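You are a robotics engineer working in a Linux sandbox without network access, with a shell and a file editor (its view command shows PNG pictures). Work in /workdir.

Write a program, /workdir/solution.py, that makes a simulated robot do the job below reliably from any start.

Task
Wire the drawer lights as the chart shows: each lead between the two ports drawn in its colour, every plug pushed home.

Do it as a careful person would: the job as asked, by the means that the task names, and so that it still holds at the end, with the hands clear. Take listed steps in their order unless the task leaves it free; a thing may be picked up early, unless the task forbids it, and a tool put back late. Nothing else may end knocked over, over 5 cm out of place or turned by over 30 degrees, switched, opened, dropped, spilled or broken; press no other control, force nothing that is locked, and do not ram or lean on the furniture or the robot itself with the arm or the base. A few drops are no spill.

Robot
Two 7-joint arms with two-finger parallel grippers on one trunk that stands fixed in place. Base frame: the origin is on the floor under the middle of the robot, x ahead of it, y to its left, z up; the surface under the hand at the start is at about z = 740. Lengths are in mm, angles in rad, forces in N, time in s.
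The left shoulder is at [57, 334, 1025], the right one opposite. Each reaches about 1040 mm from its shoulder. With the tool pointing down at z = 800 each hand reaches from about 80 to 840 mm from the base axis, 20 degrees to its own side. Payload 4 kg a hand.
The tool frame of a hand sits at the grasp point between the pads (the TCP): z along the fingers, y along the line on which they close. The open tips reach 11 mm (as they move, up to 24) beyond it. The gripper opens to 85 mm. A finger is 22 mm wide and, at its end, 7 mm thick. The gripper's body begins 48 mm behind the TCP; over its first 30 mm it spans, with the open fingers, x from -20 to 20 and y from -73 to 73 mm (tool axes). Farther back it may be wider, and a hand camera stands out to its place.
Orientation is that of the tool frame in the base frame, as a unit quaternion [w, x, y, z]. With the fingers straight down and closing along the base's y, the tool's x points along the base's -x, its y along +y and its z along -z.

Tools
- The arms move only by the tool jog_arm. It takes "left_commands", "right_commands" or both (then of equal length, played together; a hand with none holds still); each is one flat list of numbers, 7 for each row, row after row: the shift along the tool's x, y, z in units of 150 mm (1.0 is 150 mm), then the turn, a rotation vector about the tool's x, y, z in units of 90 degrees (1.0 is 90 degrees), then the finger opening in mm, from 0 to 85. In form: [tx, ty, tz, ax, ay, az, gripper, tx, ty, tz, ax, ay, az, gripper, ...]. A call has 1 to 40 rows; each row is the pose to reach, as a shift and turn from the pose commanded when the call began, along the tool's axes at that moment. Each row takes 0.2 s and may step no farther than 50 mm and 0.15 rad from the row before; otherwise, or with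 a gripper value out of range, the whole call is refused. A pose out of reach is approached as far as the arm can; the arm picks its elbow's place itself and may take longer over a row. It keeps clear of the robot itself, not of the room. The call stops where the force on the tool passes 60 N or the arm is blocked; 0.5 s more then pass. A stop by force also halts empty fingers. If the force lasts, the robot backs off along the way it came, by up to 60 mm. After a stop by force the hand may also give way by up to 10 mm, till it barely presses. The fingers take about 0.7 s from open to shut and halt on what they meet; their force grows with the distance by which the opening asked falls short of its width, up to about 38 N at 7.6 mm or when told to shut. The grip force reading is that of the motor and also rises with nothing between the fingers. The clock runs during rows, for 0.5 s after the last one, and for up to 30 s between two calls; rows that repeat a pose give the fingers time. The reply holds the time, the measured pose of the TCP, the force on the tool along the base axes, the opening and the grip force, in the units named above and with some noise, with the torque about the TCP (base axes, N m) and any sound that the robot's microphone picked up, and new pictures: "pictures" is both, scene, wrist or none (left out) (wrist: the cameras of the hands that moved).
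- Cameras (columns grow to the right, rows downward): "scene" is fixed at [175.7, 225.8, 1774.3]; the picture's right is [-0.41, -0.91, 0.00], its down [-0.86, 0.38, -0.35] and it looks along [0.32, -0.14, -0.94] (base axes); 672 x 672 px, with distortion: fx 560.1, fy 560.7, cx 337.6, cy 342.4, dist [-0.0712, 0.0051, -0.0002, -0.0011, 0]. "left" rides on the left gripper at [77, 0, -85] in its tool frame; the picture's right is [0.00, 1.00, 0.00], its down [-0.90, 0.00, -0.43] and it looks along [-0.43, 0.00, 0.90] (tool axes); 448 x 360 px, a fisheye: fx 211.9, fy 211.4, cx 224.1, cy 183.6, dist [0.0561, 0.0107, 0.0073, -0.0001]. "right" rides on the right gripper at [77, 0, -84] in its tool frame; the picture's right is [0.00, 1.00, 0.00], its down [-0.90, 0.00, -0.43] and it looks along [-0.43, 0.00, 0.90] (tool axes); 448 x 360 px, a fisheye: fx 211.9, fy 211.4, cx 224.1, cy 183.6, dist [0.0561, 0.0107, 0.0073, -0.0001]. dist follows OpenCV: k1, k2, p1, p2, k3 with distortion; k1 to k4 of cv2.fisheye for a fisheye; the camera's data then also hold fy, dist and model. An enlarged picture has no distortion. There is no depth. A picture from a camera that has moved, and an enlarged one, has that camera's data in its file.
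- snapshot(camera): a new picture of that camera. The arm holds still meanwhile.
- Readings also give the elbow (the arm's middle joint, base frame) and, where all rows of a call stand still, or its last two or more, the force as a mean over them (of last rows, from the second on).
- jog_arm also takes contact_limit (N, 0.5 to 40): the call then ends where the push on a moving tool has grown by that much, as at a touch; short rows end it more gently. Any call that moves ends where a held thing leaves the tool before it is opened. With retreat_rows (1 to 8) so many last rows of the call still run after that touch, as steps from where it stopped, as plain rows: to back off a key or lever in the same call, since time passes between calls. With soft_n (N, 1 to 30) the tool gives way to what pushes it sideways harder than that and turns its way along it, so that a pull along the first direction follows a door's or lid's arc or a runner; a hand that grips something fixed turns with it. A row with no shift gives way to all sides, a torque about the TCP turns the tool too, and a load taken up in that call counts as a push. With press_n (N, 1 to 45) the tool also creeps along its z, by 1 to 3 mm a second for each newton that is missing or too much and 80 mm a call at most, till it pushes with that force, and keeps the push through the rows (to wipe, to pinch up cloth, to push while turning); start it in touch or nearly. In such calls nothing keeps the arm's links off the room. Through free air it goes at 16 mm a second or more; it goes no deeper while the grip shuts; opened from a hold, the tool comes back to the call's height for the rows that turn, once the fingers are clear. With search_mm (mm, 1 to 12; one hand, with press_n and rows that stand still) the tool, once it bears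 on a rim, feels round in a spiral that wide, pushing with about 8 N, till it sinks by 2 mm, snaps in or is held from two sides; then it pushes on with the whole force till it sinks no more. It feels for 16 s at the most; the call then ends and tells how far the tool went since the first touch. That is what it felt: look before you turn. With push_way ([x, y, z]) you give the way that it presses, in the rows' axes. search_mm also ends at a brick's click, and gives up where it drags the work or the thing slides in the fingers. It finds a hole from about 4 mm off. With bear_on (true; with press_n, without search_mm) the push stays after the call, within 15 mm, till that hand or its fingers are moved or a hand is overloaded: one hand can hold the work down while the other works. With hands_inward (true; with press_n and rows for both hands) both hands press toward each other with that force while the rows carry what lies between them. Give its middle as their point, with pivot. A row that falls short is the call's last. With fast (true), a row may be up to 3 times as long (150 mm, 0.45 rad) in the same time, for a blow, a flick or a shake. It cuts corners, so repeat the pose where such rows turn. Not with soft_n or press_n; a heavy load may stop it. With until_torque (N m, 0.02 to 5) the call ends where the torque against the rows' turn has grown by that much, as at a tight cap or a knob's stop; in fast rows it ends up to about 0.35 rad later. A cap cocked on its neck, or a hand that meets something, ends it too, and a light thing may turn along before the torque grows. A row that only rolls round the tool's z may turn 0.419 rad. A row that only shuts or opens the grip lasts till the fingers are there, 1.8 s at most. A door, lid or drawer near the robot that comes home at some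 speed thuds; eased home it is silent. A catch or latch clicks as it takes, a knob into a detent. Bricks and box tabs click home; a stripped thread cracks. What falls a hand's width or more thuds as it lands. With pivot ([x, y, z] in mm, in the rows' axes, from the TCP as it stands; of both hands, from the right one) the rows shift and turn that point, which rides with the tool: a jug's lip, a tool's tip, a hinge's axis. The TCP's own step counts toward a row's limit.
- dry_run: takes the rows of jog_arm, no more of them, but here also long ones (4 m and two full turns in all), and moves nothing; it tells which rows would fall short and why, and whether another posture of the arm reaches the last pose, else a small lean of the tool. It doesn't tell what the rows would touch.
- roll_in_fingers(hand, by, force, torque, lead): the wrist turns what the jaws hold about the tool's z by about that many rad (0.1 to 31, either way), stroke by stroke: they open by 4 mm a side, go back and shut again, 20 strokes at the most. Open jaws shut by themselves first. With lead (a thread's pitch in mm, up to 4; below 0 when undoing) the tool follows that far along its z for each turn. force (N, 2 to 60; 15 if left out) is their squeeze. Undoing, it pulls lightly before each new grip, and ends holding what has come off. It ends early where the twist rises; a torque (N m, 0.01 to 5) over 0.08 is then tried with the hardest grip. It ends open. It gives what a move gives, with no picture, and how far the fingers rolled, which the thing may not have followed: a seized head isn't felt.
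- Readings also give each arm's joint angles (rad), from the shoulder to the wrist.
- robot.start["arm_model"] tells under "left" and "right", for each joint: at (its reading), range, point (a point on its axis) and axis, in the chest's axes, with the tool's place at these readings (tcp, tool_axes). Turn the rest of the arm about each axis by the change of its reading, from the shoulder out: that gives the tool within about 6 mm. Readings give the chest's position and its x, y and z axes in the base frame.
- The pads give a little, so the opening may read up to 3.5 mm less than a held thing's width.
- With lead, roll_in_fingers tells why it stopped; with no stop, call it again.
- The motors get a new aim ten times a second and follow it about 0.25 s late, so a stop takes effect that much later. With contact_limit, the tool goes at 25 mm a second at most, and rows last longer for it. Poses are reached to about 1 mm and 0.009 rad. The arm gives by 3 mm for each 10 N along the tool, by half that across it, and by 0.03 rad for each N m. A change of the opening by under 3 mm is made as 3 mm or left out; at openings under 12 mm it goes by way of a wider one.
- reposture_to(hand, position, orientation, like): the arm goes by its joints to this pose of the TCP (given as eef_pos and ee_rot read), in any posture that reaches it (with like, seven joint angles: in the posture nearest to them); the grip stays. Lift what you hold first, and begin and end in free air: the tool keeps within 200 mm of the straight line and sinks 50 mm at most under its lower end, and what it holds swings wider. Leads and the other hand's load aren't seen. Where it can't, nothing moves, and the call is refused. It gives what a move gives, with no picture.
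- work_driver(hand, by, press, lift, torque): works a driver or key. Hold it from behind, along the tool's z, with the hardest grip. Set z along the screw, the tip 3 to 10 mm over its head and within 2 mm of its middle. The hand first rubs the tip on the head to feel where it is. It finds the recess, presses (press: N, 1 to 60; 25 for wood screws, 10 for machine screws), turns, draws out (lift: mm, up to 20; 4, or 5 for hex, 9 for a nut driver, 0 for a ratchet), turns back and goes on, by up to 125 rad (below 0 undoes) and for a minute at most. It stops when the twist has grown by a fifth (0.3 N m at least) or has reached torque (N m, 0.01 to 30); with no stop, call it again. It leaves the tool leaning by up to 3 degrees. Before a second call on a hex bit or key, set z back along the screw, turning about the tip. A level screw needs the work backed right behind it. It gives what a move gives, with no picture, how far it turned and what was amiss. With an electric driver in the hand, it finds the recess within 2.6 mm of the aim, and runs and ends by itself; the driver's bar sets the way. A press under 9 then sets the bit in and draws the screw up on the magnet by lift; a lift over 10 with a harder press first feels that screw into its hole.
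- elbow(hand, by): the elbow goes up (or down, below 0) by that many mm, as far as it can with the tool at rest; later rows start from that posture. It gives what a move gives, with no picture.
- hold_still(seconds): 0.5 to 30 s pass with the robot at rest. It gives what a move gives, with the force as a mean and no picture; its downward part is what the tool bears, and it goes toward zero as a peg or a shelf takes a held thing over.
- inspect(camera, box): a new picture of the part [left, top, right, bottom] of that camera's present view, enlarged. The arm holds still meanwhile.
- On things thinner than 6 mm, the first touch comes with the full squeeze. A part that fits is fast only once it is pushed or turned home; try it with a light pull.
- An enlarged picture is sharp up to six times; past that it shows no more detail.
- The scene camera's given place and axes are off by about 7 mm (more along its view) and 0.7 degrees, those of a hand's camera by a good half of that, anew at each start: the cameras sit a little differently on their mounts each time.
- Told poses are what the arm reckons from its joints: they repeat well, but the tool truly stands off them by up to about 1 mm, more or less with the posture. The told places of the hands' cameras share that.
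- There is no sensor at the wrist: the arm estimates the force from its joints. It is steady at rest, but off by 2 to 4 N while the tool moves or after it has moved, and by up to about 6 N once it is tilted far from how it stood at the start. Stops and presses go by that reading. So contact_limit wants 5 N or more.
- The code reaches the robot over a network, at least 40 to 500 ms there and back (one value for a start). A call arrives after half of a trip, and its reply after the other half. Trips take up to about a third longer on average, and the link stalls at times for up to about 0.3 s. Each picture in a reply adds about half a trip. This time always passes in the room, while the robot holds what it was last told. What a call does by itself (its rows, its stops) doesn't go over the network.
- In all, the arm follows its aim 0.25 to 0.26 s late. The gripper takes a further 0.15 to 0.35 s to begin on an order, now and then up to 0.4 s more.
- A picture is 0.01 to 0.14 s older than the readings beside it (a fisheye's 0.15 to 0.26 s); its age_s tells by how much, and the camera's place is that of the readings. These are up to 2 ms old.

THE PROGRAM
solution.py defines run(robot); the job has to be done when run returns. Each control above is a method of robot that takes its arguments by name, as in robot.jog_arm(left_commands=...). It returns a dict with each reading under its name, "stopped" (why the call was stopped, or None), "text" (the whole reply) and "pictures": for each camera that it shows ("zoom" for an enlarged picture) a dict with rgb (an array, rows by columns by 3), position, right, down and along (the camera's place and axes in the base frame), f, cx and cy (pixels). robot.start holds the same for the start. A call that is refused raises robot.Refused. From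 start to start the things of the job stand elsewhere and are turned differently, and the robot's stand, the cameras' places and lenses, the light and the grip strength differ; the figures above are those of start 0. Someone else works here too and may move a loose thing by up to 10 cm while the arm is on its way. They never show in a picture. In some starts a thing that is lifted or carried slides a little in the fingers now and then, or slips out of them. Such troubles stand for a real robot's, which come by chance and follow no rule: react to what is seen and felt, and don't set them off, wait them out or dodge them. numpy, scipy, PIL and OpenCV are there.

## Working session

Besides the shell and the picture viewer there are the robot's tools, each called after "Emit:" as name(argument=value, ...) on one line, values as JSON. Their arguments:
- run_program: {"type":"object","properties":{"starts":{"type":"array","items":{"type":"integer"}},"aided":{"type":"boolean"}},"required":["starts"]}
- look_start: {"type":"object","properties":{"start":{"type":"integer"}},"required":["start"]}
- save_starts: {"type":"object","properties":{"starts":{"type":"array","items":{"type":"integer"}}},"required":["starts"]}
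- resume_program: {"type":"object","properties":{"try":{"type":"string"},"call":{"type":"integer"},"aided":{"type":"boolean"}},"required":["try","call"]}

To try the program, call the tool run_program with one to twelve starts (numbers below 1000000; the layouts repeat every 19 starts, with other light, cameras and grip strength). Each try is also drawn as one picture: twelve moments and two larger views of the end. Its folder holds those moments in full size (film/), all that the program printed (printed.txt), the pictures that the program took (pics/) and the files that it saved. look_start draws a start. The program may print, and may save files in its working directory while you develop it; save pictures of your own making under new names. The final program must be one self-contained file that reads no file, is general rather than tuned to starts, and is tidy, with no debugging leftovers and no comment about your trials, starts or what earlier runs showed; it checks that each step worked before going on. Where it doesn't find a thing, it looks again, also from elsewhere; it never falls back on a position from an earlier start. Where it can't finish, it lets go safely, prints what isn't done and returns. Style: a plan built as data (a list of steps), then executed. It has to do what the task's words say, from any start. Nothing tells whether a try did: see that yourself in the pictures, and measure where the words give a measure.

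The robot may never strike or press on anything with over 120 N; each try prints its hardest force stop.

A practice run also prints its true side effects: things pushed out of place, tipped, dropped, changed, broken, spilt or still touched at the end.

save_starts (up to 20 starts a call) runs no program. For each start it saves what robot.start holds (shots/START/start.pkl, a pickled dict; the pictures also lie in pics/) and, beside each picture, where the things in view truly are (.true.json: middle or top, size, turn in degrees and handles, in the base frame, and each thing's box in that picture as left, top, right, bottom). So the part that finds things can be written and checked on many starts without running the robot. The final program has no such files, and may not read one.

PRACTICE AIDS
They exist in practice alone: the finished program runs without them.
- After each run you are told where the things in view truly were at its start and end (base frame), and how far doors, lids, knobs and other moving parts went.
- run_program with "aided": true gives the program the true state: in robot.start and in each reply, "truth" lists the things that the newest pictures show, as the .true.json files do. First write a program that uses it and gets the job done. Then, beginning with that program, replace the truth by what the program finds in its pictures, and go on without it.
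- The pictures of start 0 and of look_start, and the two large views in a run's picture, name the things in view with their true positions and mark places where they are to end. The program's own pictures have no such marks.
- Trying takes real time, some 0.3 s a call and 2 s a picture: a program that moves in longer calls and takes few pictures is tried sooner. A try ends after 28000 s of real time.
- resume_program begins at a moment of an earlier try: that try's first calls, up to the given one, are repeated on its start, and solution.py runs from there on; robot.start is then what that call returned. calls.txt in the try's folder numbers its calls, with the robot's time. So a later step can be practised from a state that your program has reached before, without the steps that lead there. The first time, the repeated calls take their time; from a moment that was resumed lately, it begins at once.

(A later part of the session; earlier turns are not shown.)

```bash
cd /workdir && cat src/c_ports.py src/d_colour.py src/e_plugs.py
```

```text
# ---------------------------------------------------------------- the rail and its ports

def circle(radius, count, across):
    angles = np.linspace(0.0, 2.0 * np.pi, count, endpoint=False)[:, None]
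    return radius * (np.cos(angles) * across + np.sin(angles) * UP)


def hole_middle(view, grey, near, inward):
    """The middle of the dark hole close to a point, in the upright plane through that point."""
    across = np.cross(UP, inward)
    u, v = np.meshgrid(np.arange(-5.0, 5.01, 0.125), np.arange(-5.0, 5.01, 0.125))
    radius = np.hypot(u, v)
    for _ in range(4):
        patch = view.sample(grey, near + u[..., None] * across + v[..., None] * UP)
        dark, pale = np.median(patch[radius < 1.5]), np.median(patch[(radius > 4.4) & (radius < 5.0)])
        weight = np.clip(2.0 * (pale - patch) / max(pale - dark, 1.0) - 0.5, 0.0, 1.0) * (radius < 5.0) + 1e-6
        near = near + across * np.average(u, weights=weight) + UP * np.average(v, weights=weight)
    return near


def port_likeness(view, grey, points, inward):
    """For each point, up to 1: how cleanly a dark hole in a pale ring shows there."""
    across = np.cross(UP, inward)
    hole = view.sample(grey, points[:, None] + np.vstack([circle(r, 8, across) for r in (0.6, 1.5)]))
    ring = view.sample(grey, points[:, None] + np.vstack([circle(r, 16, across) for r in (4.9, 6.2)]))
    contrast = ring.mean(axis=1) - hole.mean(axis=1)
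    margin = np.percentile(ring, 6, axis=1) - hole.max(axis=1)
    whole = view.sees(points[:, None] + circle(RING_RADIUS, 8, across)).all(axis=1)
    return margin / np.maximum(contrast, 1.0) * (contrast > 0.25 * ring.mean(axis=1) + 5.0) * whole


def find_ports(view, inward):
    """The ports in a picture, placed as if they were at their usual height."""
    grey = cv2.GaussianBlur(view.rgb.astype(np.float32).mean(axis=2), (0, 0), 0.6)
    spots = []
    for size in (1.2, 2.0, 3.3, 5.5, 9.0):
        dip = cv2.GaussianBlur(grey, (0, 0), 1.8 * size) - cv2.GaussianBlur(grey, (0, 0), size)
        spots.append(np.argwhere((dip == ndimage.maximum_filter(dip, int(3 * size) | 1)) & (dip > 3.0))[:, ::-1])
    spots = np.vstack(spots)
    spots = spots[view.rays(spots)[:, 2] < -0.2]
    if not len(spots):
        return []
    points = view.on_plane(spots, (TABLE_Z + PORT_HEIGHT) * UP, UP)
    ports = []
    for point in points[port_likeness(view, grey, points, inward) > 0.2]:
        if all(np.linalg.norm(point - port) > 8.0 for port in ports):
            point = hole_middle(view, grey, point, inward)
            if port_likeness(view, grey, point[None], inward)[0] > 0.6:
                ports.append(point)
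    return ports


Port = namedtuple("Port", "at colour seen")    # seen: where each hand's camera places it


class Rail:
    """The line on which the ports lie.  Places are given as (before, along): how far before the
    ports' faces, and how far to the left."""

    def __init__(self, points):
        points = np.array(points)
        self.origin = points.mean(axis=0)
        self.yaw = -np.degrees(np.arctan(np.polyfit(points[:, 1], points[:, 0], 1)[0]))
        self.inward, self.leftward = heading(self.yaw), heading(self.yaw + 90.0)
        self.table = self.origin[2] - PORT_HEIGHT
        self.ports = []           # from left to right
        self.wired = set()        # numbers of the ports that hold their plug

    def before(self, point):
        return (self.origin - point) @ self.inward

    def along(self, point):
        return point @ self.leftward

    def place(self, before, along, height):
        """The point at that place and that height over the table."""
        point = self.origin - before * self.inward + (along - self.along(self.origin)) * self.leftward
        return point + (height - PORT_HEIGHT) * UP

    def numbers_of(self, colour):
        return [number for number, port in enumerate(self.ports) if port.colour == colour]

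    def anchors_of(self, colour):
        """The ports in which a lead is plugged already."""
        return [self.ports[number].at for number in self.numbers_of(colour) if number in self.wired]

    def cramps(self, spot, yaw):
        """Whether a hand that reaches down to the table there would meet a device or a wired plug."""
        forward, left = heading(yaw), heading(yaw + 90.0)
        stubs = [self.ports[n].at - out * self.inward - spot for n in self.wired for out in range(0, 51, 5)]
        return (self.before(spot) < 4.0 + 18.0 * abs(forward @ self.inward) + 52.0 * abs(left @ self.inward)
                or any(abs(stub @ forward) < 16.0 and abs(stub @ left) < 26.0 for stub in stubs))


def longest_row(points, tolerance):
    """The most points that lie on one line across the robot's front."""
    best = []
    for a, b in itertools.combinations(points, 2):
        if abs(a[1] - b[1]) > max(30.0, 3.0 * abs(a[0] - b[0])):
            normal = unit(np.cross(UP, b - a))
            row = [p for p in points if abs((p - a) @ normal) < tolerance]
            best = max(best, row, key=len)
    return best


def glimpse_rail(arm):
    """Find the rail roughly, from afar."""
    for x, y, height in ((400, 170, 200), (500, 120, 170), (330, 100, 200), (500, 270, 170), (580, 170, 200)):
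        arm.travel(Pose(np.array([x, arm.side * y, TABLE_Z + height]), pitch=15.0))
        row = longest_row(find_ports(arm.zoom_ahead(-90, -44, 90, 136), heading(0.0)), 4.0)
        if len(row) >= 3:
            return Rail(row)
    raise Trouble("the rail of ports was not found")


def adjust(sightings, guesses, port_z=None):
    """Bundle adjustment: the error of the camera's mount and the places of the ports."""
    def misfit(x):
        places, out = x[6:].reshape(-1, 3), [x[:3] / 20.0, x[3:6] / 2.0]
        for picture, numbers, pixels in sightings:
            view = View(picture, x[:6])
            scale = np.linalg.norm(places[numbers] - view.at, axis=1, keepdims=True) / view.f
            out.append(((view.project(places[numbers]) - pixels) * scale).ravel())
        return np.concatenate(out + [0.3 * (places[:, 2] - (port_z or np.median(places[:, 2])))])

    fit = least_squares(misfit, np.concatenate([np.zeros(6), np.ravel(guesses)]), loss="soft_l1", f_scale=0.3)
    return fit.x[:6], fit.x[6:].reshape(-1, 3)


def survey_rail(arm, stride):
    """Look along the rail as far as the arm reaches.  Returns the sightings and the ports' rough places."""
    rail = glimpse_rail(arm)
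    arm.mount = np.zeros(6)
    sightings, guesses = [], []

    def station(along, yaw=0.0, pitch=15.0, distance=190.0):
        return arm.facing(rail.place(0.0, along, PORT_HEIGHT), distance, Pose(None, rail.yaw + yaw, pitch))

    def observe(pose, half):
        arm.travel(pose, over=TABLE_Z + 100.0)
        view = arm.zoom_ahead(-half, -half, half, half)
        seen = [p for p in find_ports(view, rail.inward) if abs(rail.before(p)) < 30.0]
        numbers = []
        for point in seen:
            gaps = [abs(rail.along(point - guess)) for guess in guesses] + [18.0]
            numbers.append(int(np.argmin(gaps)))
            if numbers[-1] == len(guesses):
                guesses.append(point)
        if seen:
            sightings.append((view.picture, numbers, view.project(np.array(seen))))
        return seen

    centre = rail.along(rail.origin)
    for way in (arm.side, -arm.side):
        along = centre if way == arm.side else centre + way * stride
        while arm.side * along > -130.0 and not arm.overreach(station(along, pitch=22.0)):
            seen = observe(station(along, pitch=22.0 if arm.overreach(station(along)) else 15.0), 125)
            if len(guesses) >= 3:
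                rail = Rail(longest_row(guesses, 8.0))
            if not any(way * (rail.along(p) - along) > 10.0 for p in seen):
                break
            along += way * stride
    middle = min((rail.along(g) for g in guesses), key=lambda along: abs(along - arm.side * 130.0))
    for yaw, pitch, distance in ((30, 25, 170), (30, 2, 200), (-30, 2, 200), (-30, 25, 170), (0, 28, 240)):
        observe(station(middle, yaw, pitch, distance), 90)
    return sightings, guesses


def calibrate(arm, sightings, guesses, port_z=None):
    """Set the arm's camera right and return the ports that it saw more than once."""
    arm.mount, places = adjust(sightings, guesses, port_z)
    counts = Counter(number for _, numbers, _ in sightings for number in numbers)
    ports = longest_row([place for number, place in enumerate(places) if counts[number] > 1], 3.0)
    if len(ports) < 3:
        raise Trouble(f"the {arm.name} camera saw too few ports")
    return ports

# ---------------------------------------------------------------- colours and the chart

HUES = {"red": 2.0, "orange": 22.0, "yellow": 46.0, "green": 134.0, "blue": 221.0, "purple": 276.0}
COLOURS = [*HUES, "black"]


def disc(width):
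    return cv2.getStructuringElement(cv2.MORPH_ELLIPSE, (width, width))


def balanced(rgb):
    """The picture scaled so that its grey background is (1, 1, 1)."""
    image = rgb.astype(np.float32) + 1.0
    pixels = image[::4, ::4].reshape(-1, 3)
    level = pixels.max(axis=1)
    grey = pixels.min(axis=1) > 0.62 * level
    grey &= level >= np.percentile(level[grey], 45) if grey.any() else True
    return image / (np.median(pixels[grey], axis=0) if grey.any() else np.float32(128.0))


def colour_strengths(image):
    """For each colour, how strongly each pixel of a balanced picture shows it (about 0.5 in full)."""
    hue = cv2.cvtColor(image, cv2.COLOR_RGB2HSV)[..., 0]
    chroma = image.max(axis=2) - image.min(axis=2)
    vivid = chroma / (image.max(axis=2) + 0.12)
    gaps = np.array([np.abs(wrap(hue - value)) for value in HUES.values()])
    nearest = gaps.argmin(axis=0)
    strengths = {colour: vivid * (nearest == n) * (gaps[n] < 30.0) for n, colour in enumerate(HUES)}
    strengths["black"] = -0.5 * np.log(image.max(axis=2) + 2.0 * np.maximum(chroma - 0.1, 0.0) + 0.05)
    return strengths


def colour_shares(image, width):
    """For each colour, the share (0 to 1) of each pixel that it covers.  Black counts only where
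    it is darker than its surroundings and at most width pixels across."""
    strengths, shares = colour_strengths(image), {}
    for colour in HUES:
        strong = strengths[colour][strengths[colour] > 0.2]
        full = max(np.percentile(strong, 85), 0.36) if len(strong) > 50 else 0.5
        shares[colour] = np.clip((strengths[colour] / full - 0.45) / 0.3, 0.0, 1.0)
    dark = strengths["black"]
    around = cv2.morphologyEx(np.maximum(dark, -0.03), cv2.MORPH_OPEN, disc(width))
    shares["black"] = np.clip((dark - around - 0.17) / 0.1, 0.0, 1.0)
    return shares


def chart_order(view):
    """The colours of the chart's ports from left to right; none if it cannot be read.  Just below the
    drawn devices a line across the sheet meets every lead twice; the longest order that many lines show wins."""
    image = cv2.GaussianBlur(view.rgb.astype(np.float32) + 1.0, (0, 0), 0.5)
    ground = cv2.morphologyEx(cv2.GaussianBlur(image, (0, 0), 0.8), cv2.MORPH_CLOSE, disc(11))
    level = ground.min(axis=2) * (ground.min(axis=2) > 0.65 * ground.max(axis=2))
    inked = image / ground
    strengths = colour_strengths(inked)
    ink = np.where(inked.max(axis=2) < 0.6, len(COLOURS), 0).astype(np.uint8)
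    for number, colour in enumerate(HUES):
        ink[(strengths[colour] > 0.2) & (np.ptp(inked, axis=2) > 0.16)] = number + 1
    ink[level < 0.7 * np.percentile(level, 92)] = 255
    votes = {count: Counter() for count in range(2 * len(COLOURS), 2, -2)}
    for angle in range(-24, 25, 2):
        turn = cv2.getRotationMatrix2D((ink.shape[1] / 2, ink.shape[0] / 2), angle, 1.0)
        for row in cv2.warpAffine(ink, turn, ink.shape[::-1], flags=cv2.INTER_NEAREST):
            runs = [list(run) for marked, run in itertools.groupby(row.tolist(), bool) if marked]
            strokes = [255 if len(run) > 10 else max(set(run), key=run.count) for run in runs if len(run) > 1]
            for count, tally in votes.items():
                for order in (strokes[first:first + count] for first in range(len(strokes) - count + 1)):
                    if 255 not in order and all(order.count(number) == 2 for number in order):
                        tally[tuple(COLOURS[number - 1] for number in reversed(order))] += 1
    for tally in votes.values():
        (order, most), (_, next_most) = [*tally.most_common(2), ((), 0), ((), 0)][:2]
        if most >= 8:
            return order if most >= 3 * next_most else ()
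    return ()

# ---------------------------------------------------------------- plugs in pictures

# A plug, along its axis from the middle of its barrel.
BARREL, BARREL_RADIUS, PIN_TIP, TAIL_END = 13.1, 6.35, 21.6, -23.6
CABLE_RADIUS = 2.0
BOARD_EDGE, TABLE_DEPTH = 10.0, 335.0    # before the ports: the rail's board ends, the table ends


class Plug(namedtuple("Plug", "colour at axis")):
    """The middle of a plug's barrel and the way its pin points."""

    @property
    def tip(self):
        return self.at + PIN_TIP * self.axis

    @property
    def yaw(self):
        return yaw_of(self.axis)

    def into(self, pose):
        """The plug in the frame of the tool."""
        return self._replace(at=(self.at - pose.at) @ pose.axes, axis=self.axis @ pose.axes)

    def out_of(self, pose):
        """A plug given in the frame of the tool, in the base frame."""
        return self._replace(at=pose.at + pose.axes @ self.at, axis=pose.axes @ self.axis)


class TableMap:
    """A picture laid flat on the table at 1 mm a pixel: rows run along yaw, columns to its left."""

    def __init__(self, view, rail, middle, yaw, length, width):
        self.view, self.yaw = view, yaw
        ahead, aside = np.mgrid[-length:length + 1, -width:width + 1].astype(float)
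        self.points = middle + ahead[..., None] * heading(yaw) + aside[..., None] * heading(yaw + 90.0)
        shrink = view.f / np.linalg.norm(middle - view.at)
        image = cv2.GaussianBlur(balanced(view.rgb), (0, 0), max(0.3, 0.3 * shrink))
        self.seen = view.sees_past_fingers(self.points)
        before = rail.before(self.points)
        bare = self.seen & (before > BOARD_EDGE) & (before < TABLE_DEPTH)
        flat = np.where(bare[..., None], view.sample(image, self.points), np.float32(1.0))
        self.shares = {colour: share.astype(np.float32) for colour, share in colour_shares(flat, 31).items()}

    def shows(self, point, margin=18.0):
        return bool(self.view.sees_past_fingers(point + margin * np.array([heading(a) for a in range(0, 360, 45)])).all())

    def share_at(self, colour, points):
        offset = points - self.points[0, 0]
        return ndimage.map_coordinates(self.shares[colour], [offset @ heading(self.yaw + a) for a in (0, 90)], order=1)

    def cable_behind(self, plug):
        """Follow a plug's cable from its tail: places on it, with the cable's direction at each."""
        at, yaw, places = plug.at + TAIL_END * heading(plug.yaw), plug.yaw, []
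        probe = np.arange(2.0, 15.0)[:, None]
        for _ in range(16):
            turn = max(range(-24, 25, 4), key=lambda turn: -0.03 * abs(turn)
                       + self.share_at(plug.colour, at - probe * heading(yaw + turn)).sum())
            at, yaw = at - 4.0 * heading(yaw + turn), yaw + 0.5 * turn
            places.append(Plug(plug.colour, at, heading(yaw)))
        return places

    def near(self, plug):
        """For each pixel, how far it lies ahead of the plug's middle and how far beside its axis."""
        offset = self.points - plug.at
        return offset @ heading(plug.yaw), np.abs(offset @ heading(plug.yaw + 90.0))

    def cables_round(self, plug):
        """The share of each pixel that is covered by cables and plugs other than this plug."""
        ahead, aside = self.near(plug)
        itself = ((np.abs(ahead) < BARREL + 3.0) & (aside < BARREL_RADIUS + 2.0)
                  | (ahead > -50.0) & (ahead < PIN_TIP + 2.0) & (aside < 6.0))
        return np.max([share * ~itself if colour in (plug.colour, "black") else share
                       for colour, share in self.shares.items()], axis=0)

    def clutter(self, plug):
        """The area of cable that lies over the plug's barrel and the area under the fingers that take it."""
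        ahead, aside = self.near(plug)
        cables = self.cables_round(plug)
        over = cables[(ahead > -17.0) & (ahead < 12.0) & (aside < BARREL_RADIUS - 0.5)].sum()
        return float(over), float(cables[(ahead > -17.0) & (ahead < 11.0) & (aside < 19.0)].sum())


def plug_pattern(angle):
    """Weights that answer to a plug on the map which points angle degrees left of the rows' way."""
    rows, columns = np.mgrid[-26:27, -26:27]
    c, s = np.cos(np.radians(angle)), np.sin(np.radians(angle))
    ahead, aside = rows * c + columns * s, np.abs(columns * c - rows * s)
    zones = ((1.0, (np.abs(ahead) < 12.5) & (aside < 5.5)),
             (-0.3, (np.abs(ahead) < 13.0) & (aside > 8.0) & (aside < 11.0)),
             (0.35, (ahead < -14.0) & (ahead > -24.0) & (aside < 2.6)),
             (-0.15, (ahead < -17.0) & (ahead > -24.0) & (aside > 5.5) & (aside < 8.0)),
             (-0.4, (ahead > 15.5) & (ahead < 22.0) & (aside < 5.5)))
    return sum(weight * zone / zone.sum() for weight, zone in zones).astype(np.float32)


PATTERNS = {angle: plug_pattern(angle) for angle in range(0, 360, 10)}


def find_plugs(flat, colour, least=0.9):
    """The plugs of one colour on a map, the clearest first, each with its score."""
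    share = flat.shares[colour]
    thick = cv2.blur(share, (9, 9)) > 0.6
    if not thick.any():
        return []
    rows, columns = np.nonzero(thick)
    window = np.s_[max(rows.min() - 35, 0):rows.max() + 36, max(columns.min() - 35, 0):columns.max() + 36]
    scores = np.array([cv2.filter2D(share[window], -1, pattern, borderType=cv2.BORDER_CONSTANT)
                       for pattern in PATTERNS.values()])
    best = scores.max(axis=0) * ndimage.binary_erosion(flat.seen[window], iterations=16, border_value=1)
    found = []
    while best.max() > least:
        spot = np.unravel_index(best.argmax(), best.shape)
        axis = heading(flat.yaw + list(PATTERNS)[scores[:, spot[0], spot[1]].argmax()])
        plug = Plug(colour, flat.points[window][spot], axis)
        found.append((plug, float(best.max())))
        offset = flat.points[window] - plug.at
        best[(np.abs(offset @ axis) < 24.0) & (np.abs(offset @ np.cross(UP, axis)) < 10.0)] = 0.0
    return found


# Rows (along, radius, normal along, normal outward) on the surface of the barrel and of the tail.
FLANK = [(along, BARREL_RADIUS, 0.0, 1.0) for along in np.arange(-11.0, 11.1, 2.0)]
TAIL = [(along, 2.75 + 0.136 * (along - TAIL_END), -0.135, 0.99) for along in np.arange(-22.5, -15.9, 0.8)]


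def plug_outline(plug, eye, flanks=True):
    """Points on a plug's outline as seen from the eye, and the outward normal at each."""
    sight = unit(plug.at - eye)
    aside = unit(np.cross(plug.axis, sight))
    away = np.cross(aside, plug.axis)
    slant = (plug.axis @ sight) / (away @ sight)
    points, normals = [], []
    for along, radius, lean, out in FLANK * flanks + TAIL:
        ray = plug.at + along * plug.axis - eye
        cosine = np.clip((-lean * (plug.axis @ ray) - out * radius) / (out * (away @ ray)), -1.0, 1.0)
        for side in (-1.0, 1.0):
            radial = cosine * away + side * np.sqrt(1.0 - cosine ** 2) * aside
            points.append(plug.at + along * plug.axis + radius * radial)
            normals.append(lean * plug.axis + out * radial)
    for end, fillet in ((1.0, 1.2), (-1.0, 1.2)):
        half = -np.sign(end * slant)
        for angle in np.radians(np.arange(-66.0, 67.0, 6.0)):
            radial = half * np.cos(angle) * away + np.sin(angle) * aside
            if end < 0.0 and abs(np.sin(angle)) * BARREL_RADIUS < 4.6:
                continue
            rim = plug.at + end * (BARREL - fillet) * plug.axis + (BARREL_RADIUS - fillet) * radial
            ray = unit(rim - eye)
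            normal = unit(abs(radial @ ray) * end * plug.axis + abs(plug.axis @ ray) * radial)
            points.append(rim + fillet * normal)
            normals.append(normal)
    return np.array(points), np.array(normals)


def edge_offsets(view, strength, points, normals, reach):
    """How far out along each normal the colour ends, and how sure (0 to 1) that edge is."""
    steps = np.arange(-reach - 0.6, reach + 0.65, 0.1)
    lines = points[:, None] + steps[:, None] * normals[:, None]
    fall = -10.0 * ndimage.gaussian_filter1d(view.sample(strength, lines), 2.0, axis=1, order=1)[:, 6:-6]
    where = (fall * np.exp(-0.7 * (steps[6:-6] / reach) ** 2)).argmax(axis=1)
    steepness = fall[np.arange(len(points)), where]
    return steps[6:-6][where], np.clip((steepness - 0.05) / 0.12, 0.0, 1.0) * view.sees(points)


def fit_plug(guess, views, stiffness, flanks=True):
    """Fit the plug's outline to its edges in the views.  Stiffness weighs leaving the guess: shifts
    ahead, aside and up, then swings of the pin aside and up (mm at the tip).  Blur may make the
    outline swell in each view.  Returns the plug and the share of its outline that was found."""
    aside = unit(np.cross(UP, guess.axis))
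    frame = np.array([guess.axis, aside, np.cross(guess.axis, aside)])
    strengths = [cv2.GaussianBlur(colour_strengths(balanced(v.rgb))[guess.colour], (0, 0), 1.0) for v in views]
    stiffness = np.diag([*stiffness] + [1.0] * len(views))
    state, plug = np.zeros(len(stiffness)), guess
    for reach in (5.0, 4.0, 3.0, 2.0, 1.5, 1.0, 0.7, 0.7):
        slopes, offsets, weights = [], [], []
        for view, strength, swell in zip(views, strengths, np.eye(len(views))):
            points, normals = plug_outline(plug, view.at, flanks)
            offset, sure = edge_offsets(view, strength, points + (swell @ state[5:]) * normals, normals, reach)
            lever = ((points - plug.at) @ plug.axis / PIN_TIP)[:, None]
            slopes.append(np.hstack([normals @ frame.T, lever * (normals @ frame[1:].T), np.tile(swell, (len(points), 1))]))
            offsets.append(offset)
            weights.append(sure)
        slopes, offsets, weights = np.vstack(slopes), np.concatenate(offsets), np.concatenate(weights)
        change, firm = np.zeros(len(state)), stiffness + np.diag([0.0] * 5 + [300.0 * (reach > 1.0)] * len(views))
        for tolerance in (0.6, 0.25, 0.25, 0.25, 0.25):
            weighted = slopes.T * weights / (1.0 + ((offsets - slopes @ change) / (reach * tolerance)) ** 2)
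            change = np.linalg.solve(weighted @ slopes + firm, weighted @ offsets - firm @ state)
        state = state + change
        plug = guess._replace(at=guess.at + state[:3] @ frame, axis=unit(guess.axis + state[3:5] @ frame[1:] / PIN_TIP))
    fit_plug.state, fit_plug.left = state, offsets - slopes @ change  # dev
    return plug, float(np.mean((weights > 0.3) & (np.abs(offsets - slopes @ change) < 0.4)))
```

```bash
cd /workdir && cat src/f_hand.py
```

```text
# ---------------------------------------------------------------- handling one plug

FINGERTIP = 24.0          # how far the nearly shut fingers reach beyond the TCP
FINGERTIPS = np.array([0.0, 0.0, FINGERTIP])
NARROW = 20.0             # the opening with which the fingers go round a plug
GRIP_BACK = 3.0           # the fingers take the barrel this far behind its middle
CARRY_HEIGHT = 60.0       # of a carried plug over the table
LANE = 140.0              # a loose lead is dragged along the rail this far before it
PIN = PIN_TIP - BARREL
ENTERED = 3.0             # a pin this deep is inside its hole
GIVE = 0.5                # mm by which the arm gives for each N of a push
PUSHES = (20.0, 27.0, 34.0, 42.0)

Grasp = namedtuple("Grasp", "arm yaw pitch roll")    # roll: the lean that the hand needs at the port


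def grasp_pose(plug, grasp, table, clearance=1.3):
    """The pose that takes a plug from above, the fingertips this far over the table."""
    pose = Pose(None, grasp.yaw + wrap(2.0 * (plug.yaw - grasp.yaw)) / 2.0, grasp.pitch)
    corner = 11.0 * np.sin(np.radians(abs(grasp.pitch)))
    tip_z = max(table + clearance + corner, plug.at[2] - 6.0)
    spot = plug.at - GRIP_BACK * heading(plug.yaw)
    return pose.putting(FINGERTIPS, np.array([spot[0], spot[1], tip_z]))


def measure_loose(grasp, guess, rail):
    """Look at a loose plug from above, from two places.  Returns it and a map of its surroundings."""
    arm = grasp.arm
    above = grasp_pose(guess, grasp, rail.table).shifted(100.0 * UP)
    sides = [above.shifted(way * heading(guess.yaw + 90.0)) for way in (55.0, -55.0)]
    arm.travel(min(sides, key=lambda pose: arm.overreach(pose) + 0.01 * abs(pose.at[1] - arm.shoulder[1] / 2.0)),
               grip=NARROW)
    first = arm.look_at(guess.at, 62.0)
    flat = TableMap(first, rail, guess.at, guess.yaw, 70, 70)
    found = [plug for plug, _ in find_plugs(flat, guess.colour, 0.8)
             if np.linalg.norm(plug.at - guess.at) < 25.0 and abs(wrap(plug.yaw - guess.yaw)) < 35.0]
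    if not found:
        raise Trouble(f"no {guess.colour} plug lies where it was seen")
    plug = min(found, key=lambda plug: np.linalg.norm(plug.at - guess.at))
    plug, quality = fit_plug(plug, [first], [0.02, 0.02, 20.0, 0.02, 10.0])
    print('  first', plug.at.round(1), round(plug.yaw, 1), round(quality, 2), 'guess', guess.at.round(), round(guess.yaw))  # dev
    if quality < 0.4:
        raise Trouble(f"the {guess.colour} plug does not lie as it seemed")
    arm.move(grasp_pose(plug, grasp, rail.table).shifted(52.0 * UP))
    second = arm.look_at(plug.at, 36.0)
    plug, quality = fit_plug(plug, [first, second], [0.02, 0.02, 0.1, 0.02, 0.2])
    print('  plug', plug.at.round(1), round(plug.yaw, 1), round(rise_of(plug.axis), 1), round(quality, 2), np.round(flat.clutter(plug)), 'over table', round(plug.at[2] - rail.table - BARREL_RADIUS, 1))  # dev
    if plug.at[2] - rail.table - BARREL_RADIUS < 1.2 and abs(rise_of(plug.axis)) < 3.5:
        resting = Plug(plug.colour, np.array([*plug.at[:2], rail.table + BARREL_RADIUS]), heading(plug.yaw))
        plug, quality = fit_plug(resting, [second], [0.02, 0.02, 1000.0, 0.02, 1000.0])
    if quality < 0.45 or not -2.0 < plug.at[2] - rail.table - BARREL_RADIUS < 35.0:
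        raise Trouble(f"the {guess.colour} plug could not be measured")
    return plug, TableMap(first, rail, plug.at, plug.yaw, 70, 70)


def landing_place(flat, plug, rail):
    """How far ahead of their grip the fingers should come down, to comb a cable off the barrel."""
    ahead, aside = flat.near(plug)
    cables = flat.cables_round(plug)

    def cost(shift):
        under = np.abs(ahead + GRIP_BACK - shift) < 13.0
        cramped = rail.cramps(plug.at + (shift + 12.0 * (shift < 0.0) - GRIP_BACK) * plug.axis, plug.yaw)
        return (3.0 * cables[under & (aside < 10.0)].sum() + cables[under & (aside < 19.0)].sum()
                + 0.5 * abs(shift) + 30.0 * (shift < 0.0) + 1000.0 * cramped)

    return min(np.arange(-45.0, 40.0, 3.0), key=cost)


def pick(grasp, guess, rail):
    """Take a plug from the table and lift it.  Returns the plug in the frame of the tool."""
    arm = grasp.arm
    plug, flat = measure_loose(grasp, guess, rail)
    over, beside = flat.clutter(plug)
    pose = grasp_pose(plug, grasp, rail.table, 1.3 if beside < 12.0 else 4.3)
    forward = heading(plug.yaw)
    shift = landing_place(flat, plug, rail) if over > 8.0 else 0.0
    print('  grasp z', pose.at[2].round(1), 'shift', shift)  # dev
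    landing = pose.shifted(shift * forward)
    arm.settle(landing.shifted(44.0 * UP), FINGERTIPS)
    arm.move(landing.shifted(16.0 * UP), step=5.0, contact_limit=9.0)
    arm.move(landing, step=3.0, contact_limit=9.0)
    if shift:
        arm.move(*([pose.shifted(12.0 * forward)] if shift < 0.0 else []), pose, step=4.0, contact_limit=9.0)
    held = plug.into(arm.pose)
    opening = arm.set_grip(0.0)
    print('  opening', opening, 'held', held.at.round(1), held.axis.round(3), (arm.pose.at - pose.at).round(1))  # dev
    if not grips_barrel(arm):
        arm.set_grip(NARROW + 4.0)
        raise Trouble(f"the fingers shut to {opening:.0f} mm, not on the {plug.colour} plug alone")
    held = Plug(plug.colour, held.at * [1.0, 0.0, 1.0], unit(held.axis * [1.0, 0.0, 1.0]))
    back = pose.shifted(2.0 * UP - (15.0 if over > 8.0 or rail.before(plug.tip) < 45.0 else 0.0) * forward)
    arm.move(back, back.shifted((rail.table + CARRY_HEIGHT - plug.at[2]) * UP), step=5.0, contact_limit=10.0)
    return measure_held(arm, held, arm.look_at(held.out_of(arm.pose).at, 36.0))


def grips_barrel(arm):
    return abs(arm.reading("opening") - 2.0 * BARREL_RADIUS) < 1.8


def pinch_cable(grasp, hold, rail):
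    """Take a cable where it lies on the table."""
    arm = grasp.arm
    pose = grasp_pose(hold, grasp, rail.table, 0.8)
    arm.travel(pose.shifted(55.0 * UP), grip=NARROW - 2.0)
    arm.move(pose.shifted(16.0 * UP), step=5.0, contact_limit=9.0)
    arm.jog(arm.rows_through([pose], 3.0) + [pose], contact_limit=9.0)
    print('  pinch', hold.at.round(), round(hold.yaw), (arm.pose.at - pose.at).round(1))  # dev
    if arm.set_grip(0.0) < CABLE_RADIUS:
        raise Trouble(f"the fingers missed the {hold.colour} cable")
    print('  opening', arm.reading('opening'))  # dev


def measure_held(arm, held, view):
    """The plug in the frame of the tool, as this picture shows it."""
    plug, quality = fit_plug(held.out_of(arm.pose), [view], [0.3, 0.3, 4.0, 2.0, 10.0], flanks=False)
    now = plug.into(arm.pose)
    print('  in hand', now.at.round(1), now.axis.round(3), 'tip', now.tip.round(1), round(quality, 2), arm.reading('opening'))  # dev
    if not grips_barrel(arm):
        raise Trouble(f"the {held.colour} plug has slipped out of the fingers")
    if quality < 0.3 or np.linalg.norm((now.tip - held.tip)[[0, 2]]) > 3.0:
        raise Trouble(f"the {held.colour} plug has shifted in the fingers")
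    return now


def level_pose(held, yaw, roll):
    """The orientation in which the held plug lies level and points along yaw."""
    return Pose(None, yaw, float(np.degrees(np.arcsin(held.axis[2]))), roll)


def carry(arm, held, pose, rail):
    """Take the held plug to above a pose, slowly, and stop if its lead snags.  A lead that is
    still loose goes by the lane, so that its other plug is dragged clear of the rail."""
    end = pose.shifted((rail.table + CARRY_HEIGHT - held.out_of(pose).at[2]) * UP)
    stations = [end]
    if not rail.anchors_of(held.colour) and abs(rail.along(end.at - arm.aim.at)) > 150.0:
        lane = [arm.aim.toward(end, part) for part in (0.25, 0.9)]
        stations = [p.shifted(-max(0.0, LANE - rail.before(p.at)) * rail.inward) for p in lane] + stations
    arm.move(*stations, step=20.0, contact_limit=12.0)


def aim_at_port(arm, held, port, pose, rail):
    """Hold the plug before the port and look at both.  Returns the plug and the port as seen."""
    arm.move(pose.putting(held.tip, port - 12.0 * rail.inward), step=5.0, contact_limit=12.0)
    view = arm.look_at(port - 25.0 * rail.inward, 42.0)
    held = measure_held(arm, held, view)
    grey = cv2.GaussianBlur(view.rgb.astype(np.float32).mean(axis=2), (0, 0), 0.8)
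    hole = hole_middle(view, grey, port, rail.inward)
    print('  hole off', (hole - port).round(2), port_likeness(view, grey, hole[None], rail.inward).round(2))  # dev
    return held, hole if np.linalg.norm(hole - port) < 2.5 else port


class Push:
    """A held plug that is pushed straight at a hole.  The arm's own give sets the force."""

    def __init__(self, arm, held, hole, pose, rail):
        self.arm, self.held, self.hole, self.pose, self.inward = arm, held, hole, pose, rail.inward
        arm.heard = ""

    @property
    def tip(self):
        return self.held.out_of(self.arm.pose).tip

    @property
    def depth(self):
        return (self.tip - self.hole) @ self.inward

    @property
    def snapped(self):
        return "snap" in self.arm.heard

    def pose_at(self, depth):
        return self.pose.putting(self.held.tip, self.hole + depth * self.inward)

    def press(self, force):
        goal = self.pose_at(max(self.depth, 1.0) + GIVE * force)
        self.arm.jog(self.arm.rows_through([goal], 2.0) + [goal])
        print('  push', force, 'tip', (self.tip - self.hole).round(1), self.arm.reading('contact_force'), np.round(self.arm.pose[1:], 1), self.arm.heard, self.arm.reply['clock'])  # dev

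    def ease(self, back=0.0):
        self.arm.jog(self.arm.rows_through([self.pose_at(self.depth - back)], 4.0))

    def enter(self):
        """Bring the pin into the hole, by feel if it meets the rim.  Tells whether it is inside."""
        arm = self.arm
        arm.settle(self.pose_at(-3.0), self.held.tip, step=4.0, contact_limit=12.0)
        self.press(12.0)
        if self.depth < ENTERED:
            self.ease(1.5)
            arm.jog([arm.aim] * 5, press_n=10.0, search_mm=4.0, push_way=(self.inward @ arm.aim.axes).tolist())
            arm.aim = arm.pose
            print('  search', 'tip', (self.tip - self.hole).round(1), arm.reading('contact_force'), np.round(arm.pose[1:], 1), arm.heard, arm.reply['clock'], (arm.reply['stopped'] or '')[:90])  # dev
            self.hole = self.tip - self.depth * self.inward
            self.ease()
        return self.depth > ENTERED

    def finish(self):
        """Push ever harder till the plug snaps home, then let go of it and rise."""
        arm = self.arm
        for force in PUSHES:
            if not self.snapped:
                self.press(force)
        self.press(12.0)
        self.ease()
        print('  eased', (self.tip - self.hole).round(1), arm.reading('contact_force'))  # dev
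        arm.set_grip(NARROW + 2.0)
        arm.move(arm.aim.shifted(-50.0 * arm.aim.axes[:, 2]), step=10.0)


def insert(grasp, held, port, rail):
    """Carry the held plug to its port, push it in and let it go."""
    arm = grasp.arm
    pose = level_pose(held, rail.yaw, grasp.roll)
    carry(arm, held, pose.putting(held.tip, port - 25.0 * rail.inward), rail)
    for up in (0.2, 2.5, -2.5):
        held, hole = aim_at_port(arm, held, port, pose, rail)
        pose = level_pose(held, rail.yaw, grasp.roll)
        push = Push(arm, held, hole + up * UP, pose, rail)
        if push.enter():
            return push.finish()
        push.ease(14.0)
    raise Trouble(f"the {held.colour} plug did not go into its port")


def gap_at_port(arm, colour, port, rail):
    """How far a picture shows the plug to stand out of its port; None if it shows no such plug."""
    home = Plug(colour, port - BARREL * rail.inward, rail.inward)
    view = arm.look_at(home.at, 36.0)
    fits = [fit_plug(home._replace(at=home.at - out * rail.inward), [view], [0.02, 0.5, 30.0, 5.0, 30.0])
            for out in (0.0, 4.0)]
    plug, quality = max(fits, key=lambda fit: fit[1])
    print('  home?', colour, (plug.at - home.at).round(1), round(quality, 2))  # dev
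    return (home.at - plug.at) @ rail.inward if quality > 0.45 else None


def push_again(arm, colour, port, gap, roll, rail):
    """Take a plug that stands in its port anew and push it.  Tells whether the fingers found it."""
    held = Plug(colour, np.array([-GRIP_BACK - 2.0, 0.0, FINGERTIP - 8.0]), np.array([-1.0, 0.0, 0.0]))
    push = Push(arm, held, port, Pose(None, rail.yaw, 0.0, roll), rail)
    pose = push.pose_at(PIN - gap)
    arm.travel(pose.shifted(-50.0 * pose.axes[:, 2]), grip=NARROW + 2.0)
    arm.move(pose, step=4.0, contact_limit=9.0)
    arm.set_grip(0.0)
    if not grips_barrel(arm):
        arm.set_grip(NARROW + 2.0)
        arm.move(pose.shifted(-50.0 * pose.axes[:, 2]), step=10.0)
        return False
    push.finish()
    return True


def lay_down(arm, pose, rail):
    """Take what the fingers hold away from the rail and to a pose on the table, as far as it follows
    easily.  Lower it there, let it go and rise."""
    arm.aim = arm.pose
    clear = arm.aim.shifted(2.0 * UP - max(0.0, 100.0 - rail.before(arm.aim.at)) * rail.inward)
    stations = [end.at_height(rail.table + FINGERTIP + CARRY_HEIGHT - 10.0) for end in (clear, pose)]
    arm.jog(arm.rows_through([clear, *stations], 8.0), contact_limit=8.0)
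    low = arm.aim._replace(roll=0.0).at_height(rail.table + FINGERTIP + 3.0)
    arm.jog(arm.rows_through([low], 4.0), contact_limit=6.0)
    arm.set_grip(NARROW + 4.0)
    print('  laid down', arm.pose.at.round(), round(arm.pose.yaw), 'meant', pose.at.round())  # dev
    arm.jog(arm.rows_through([arm.aim.at_height(rail.table + 110.0)], 12.0))
    arm.aim = arm.pose
```

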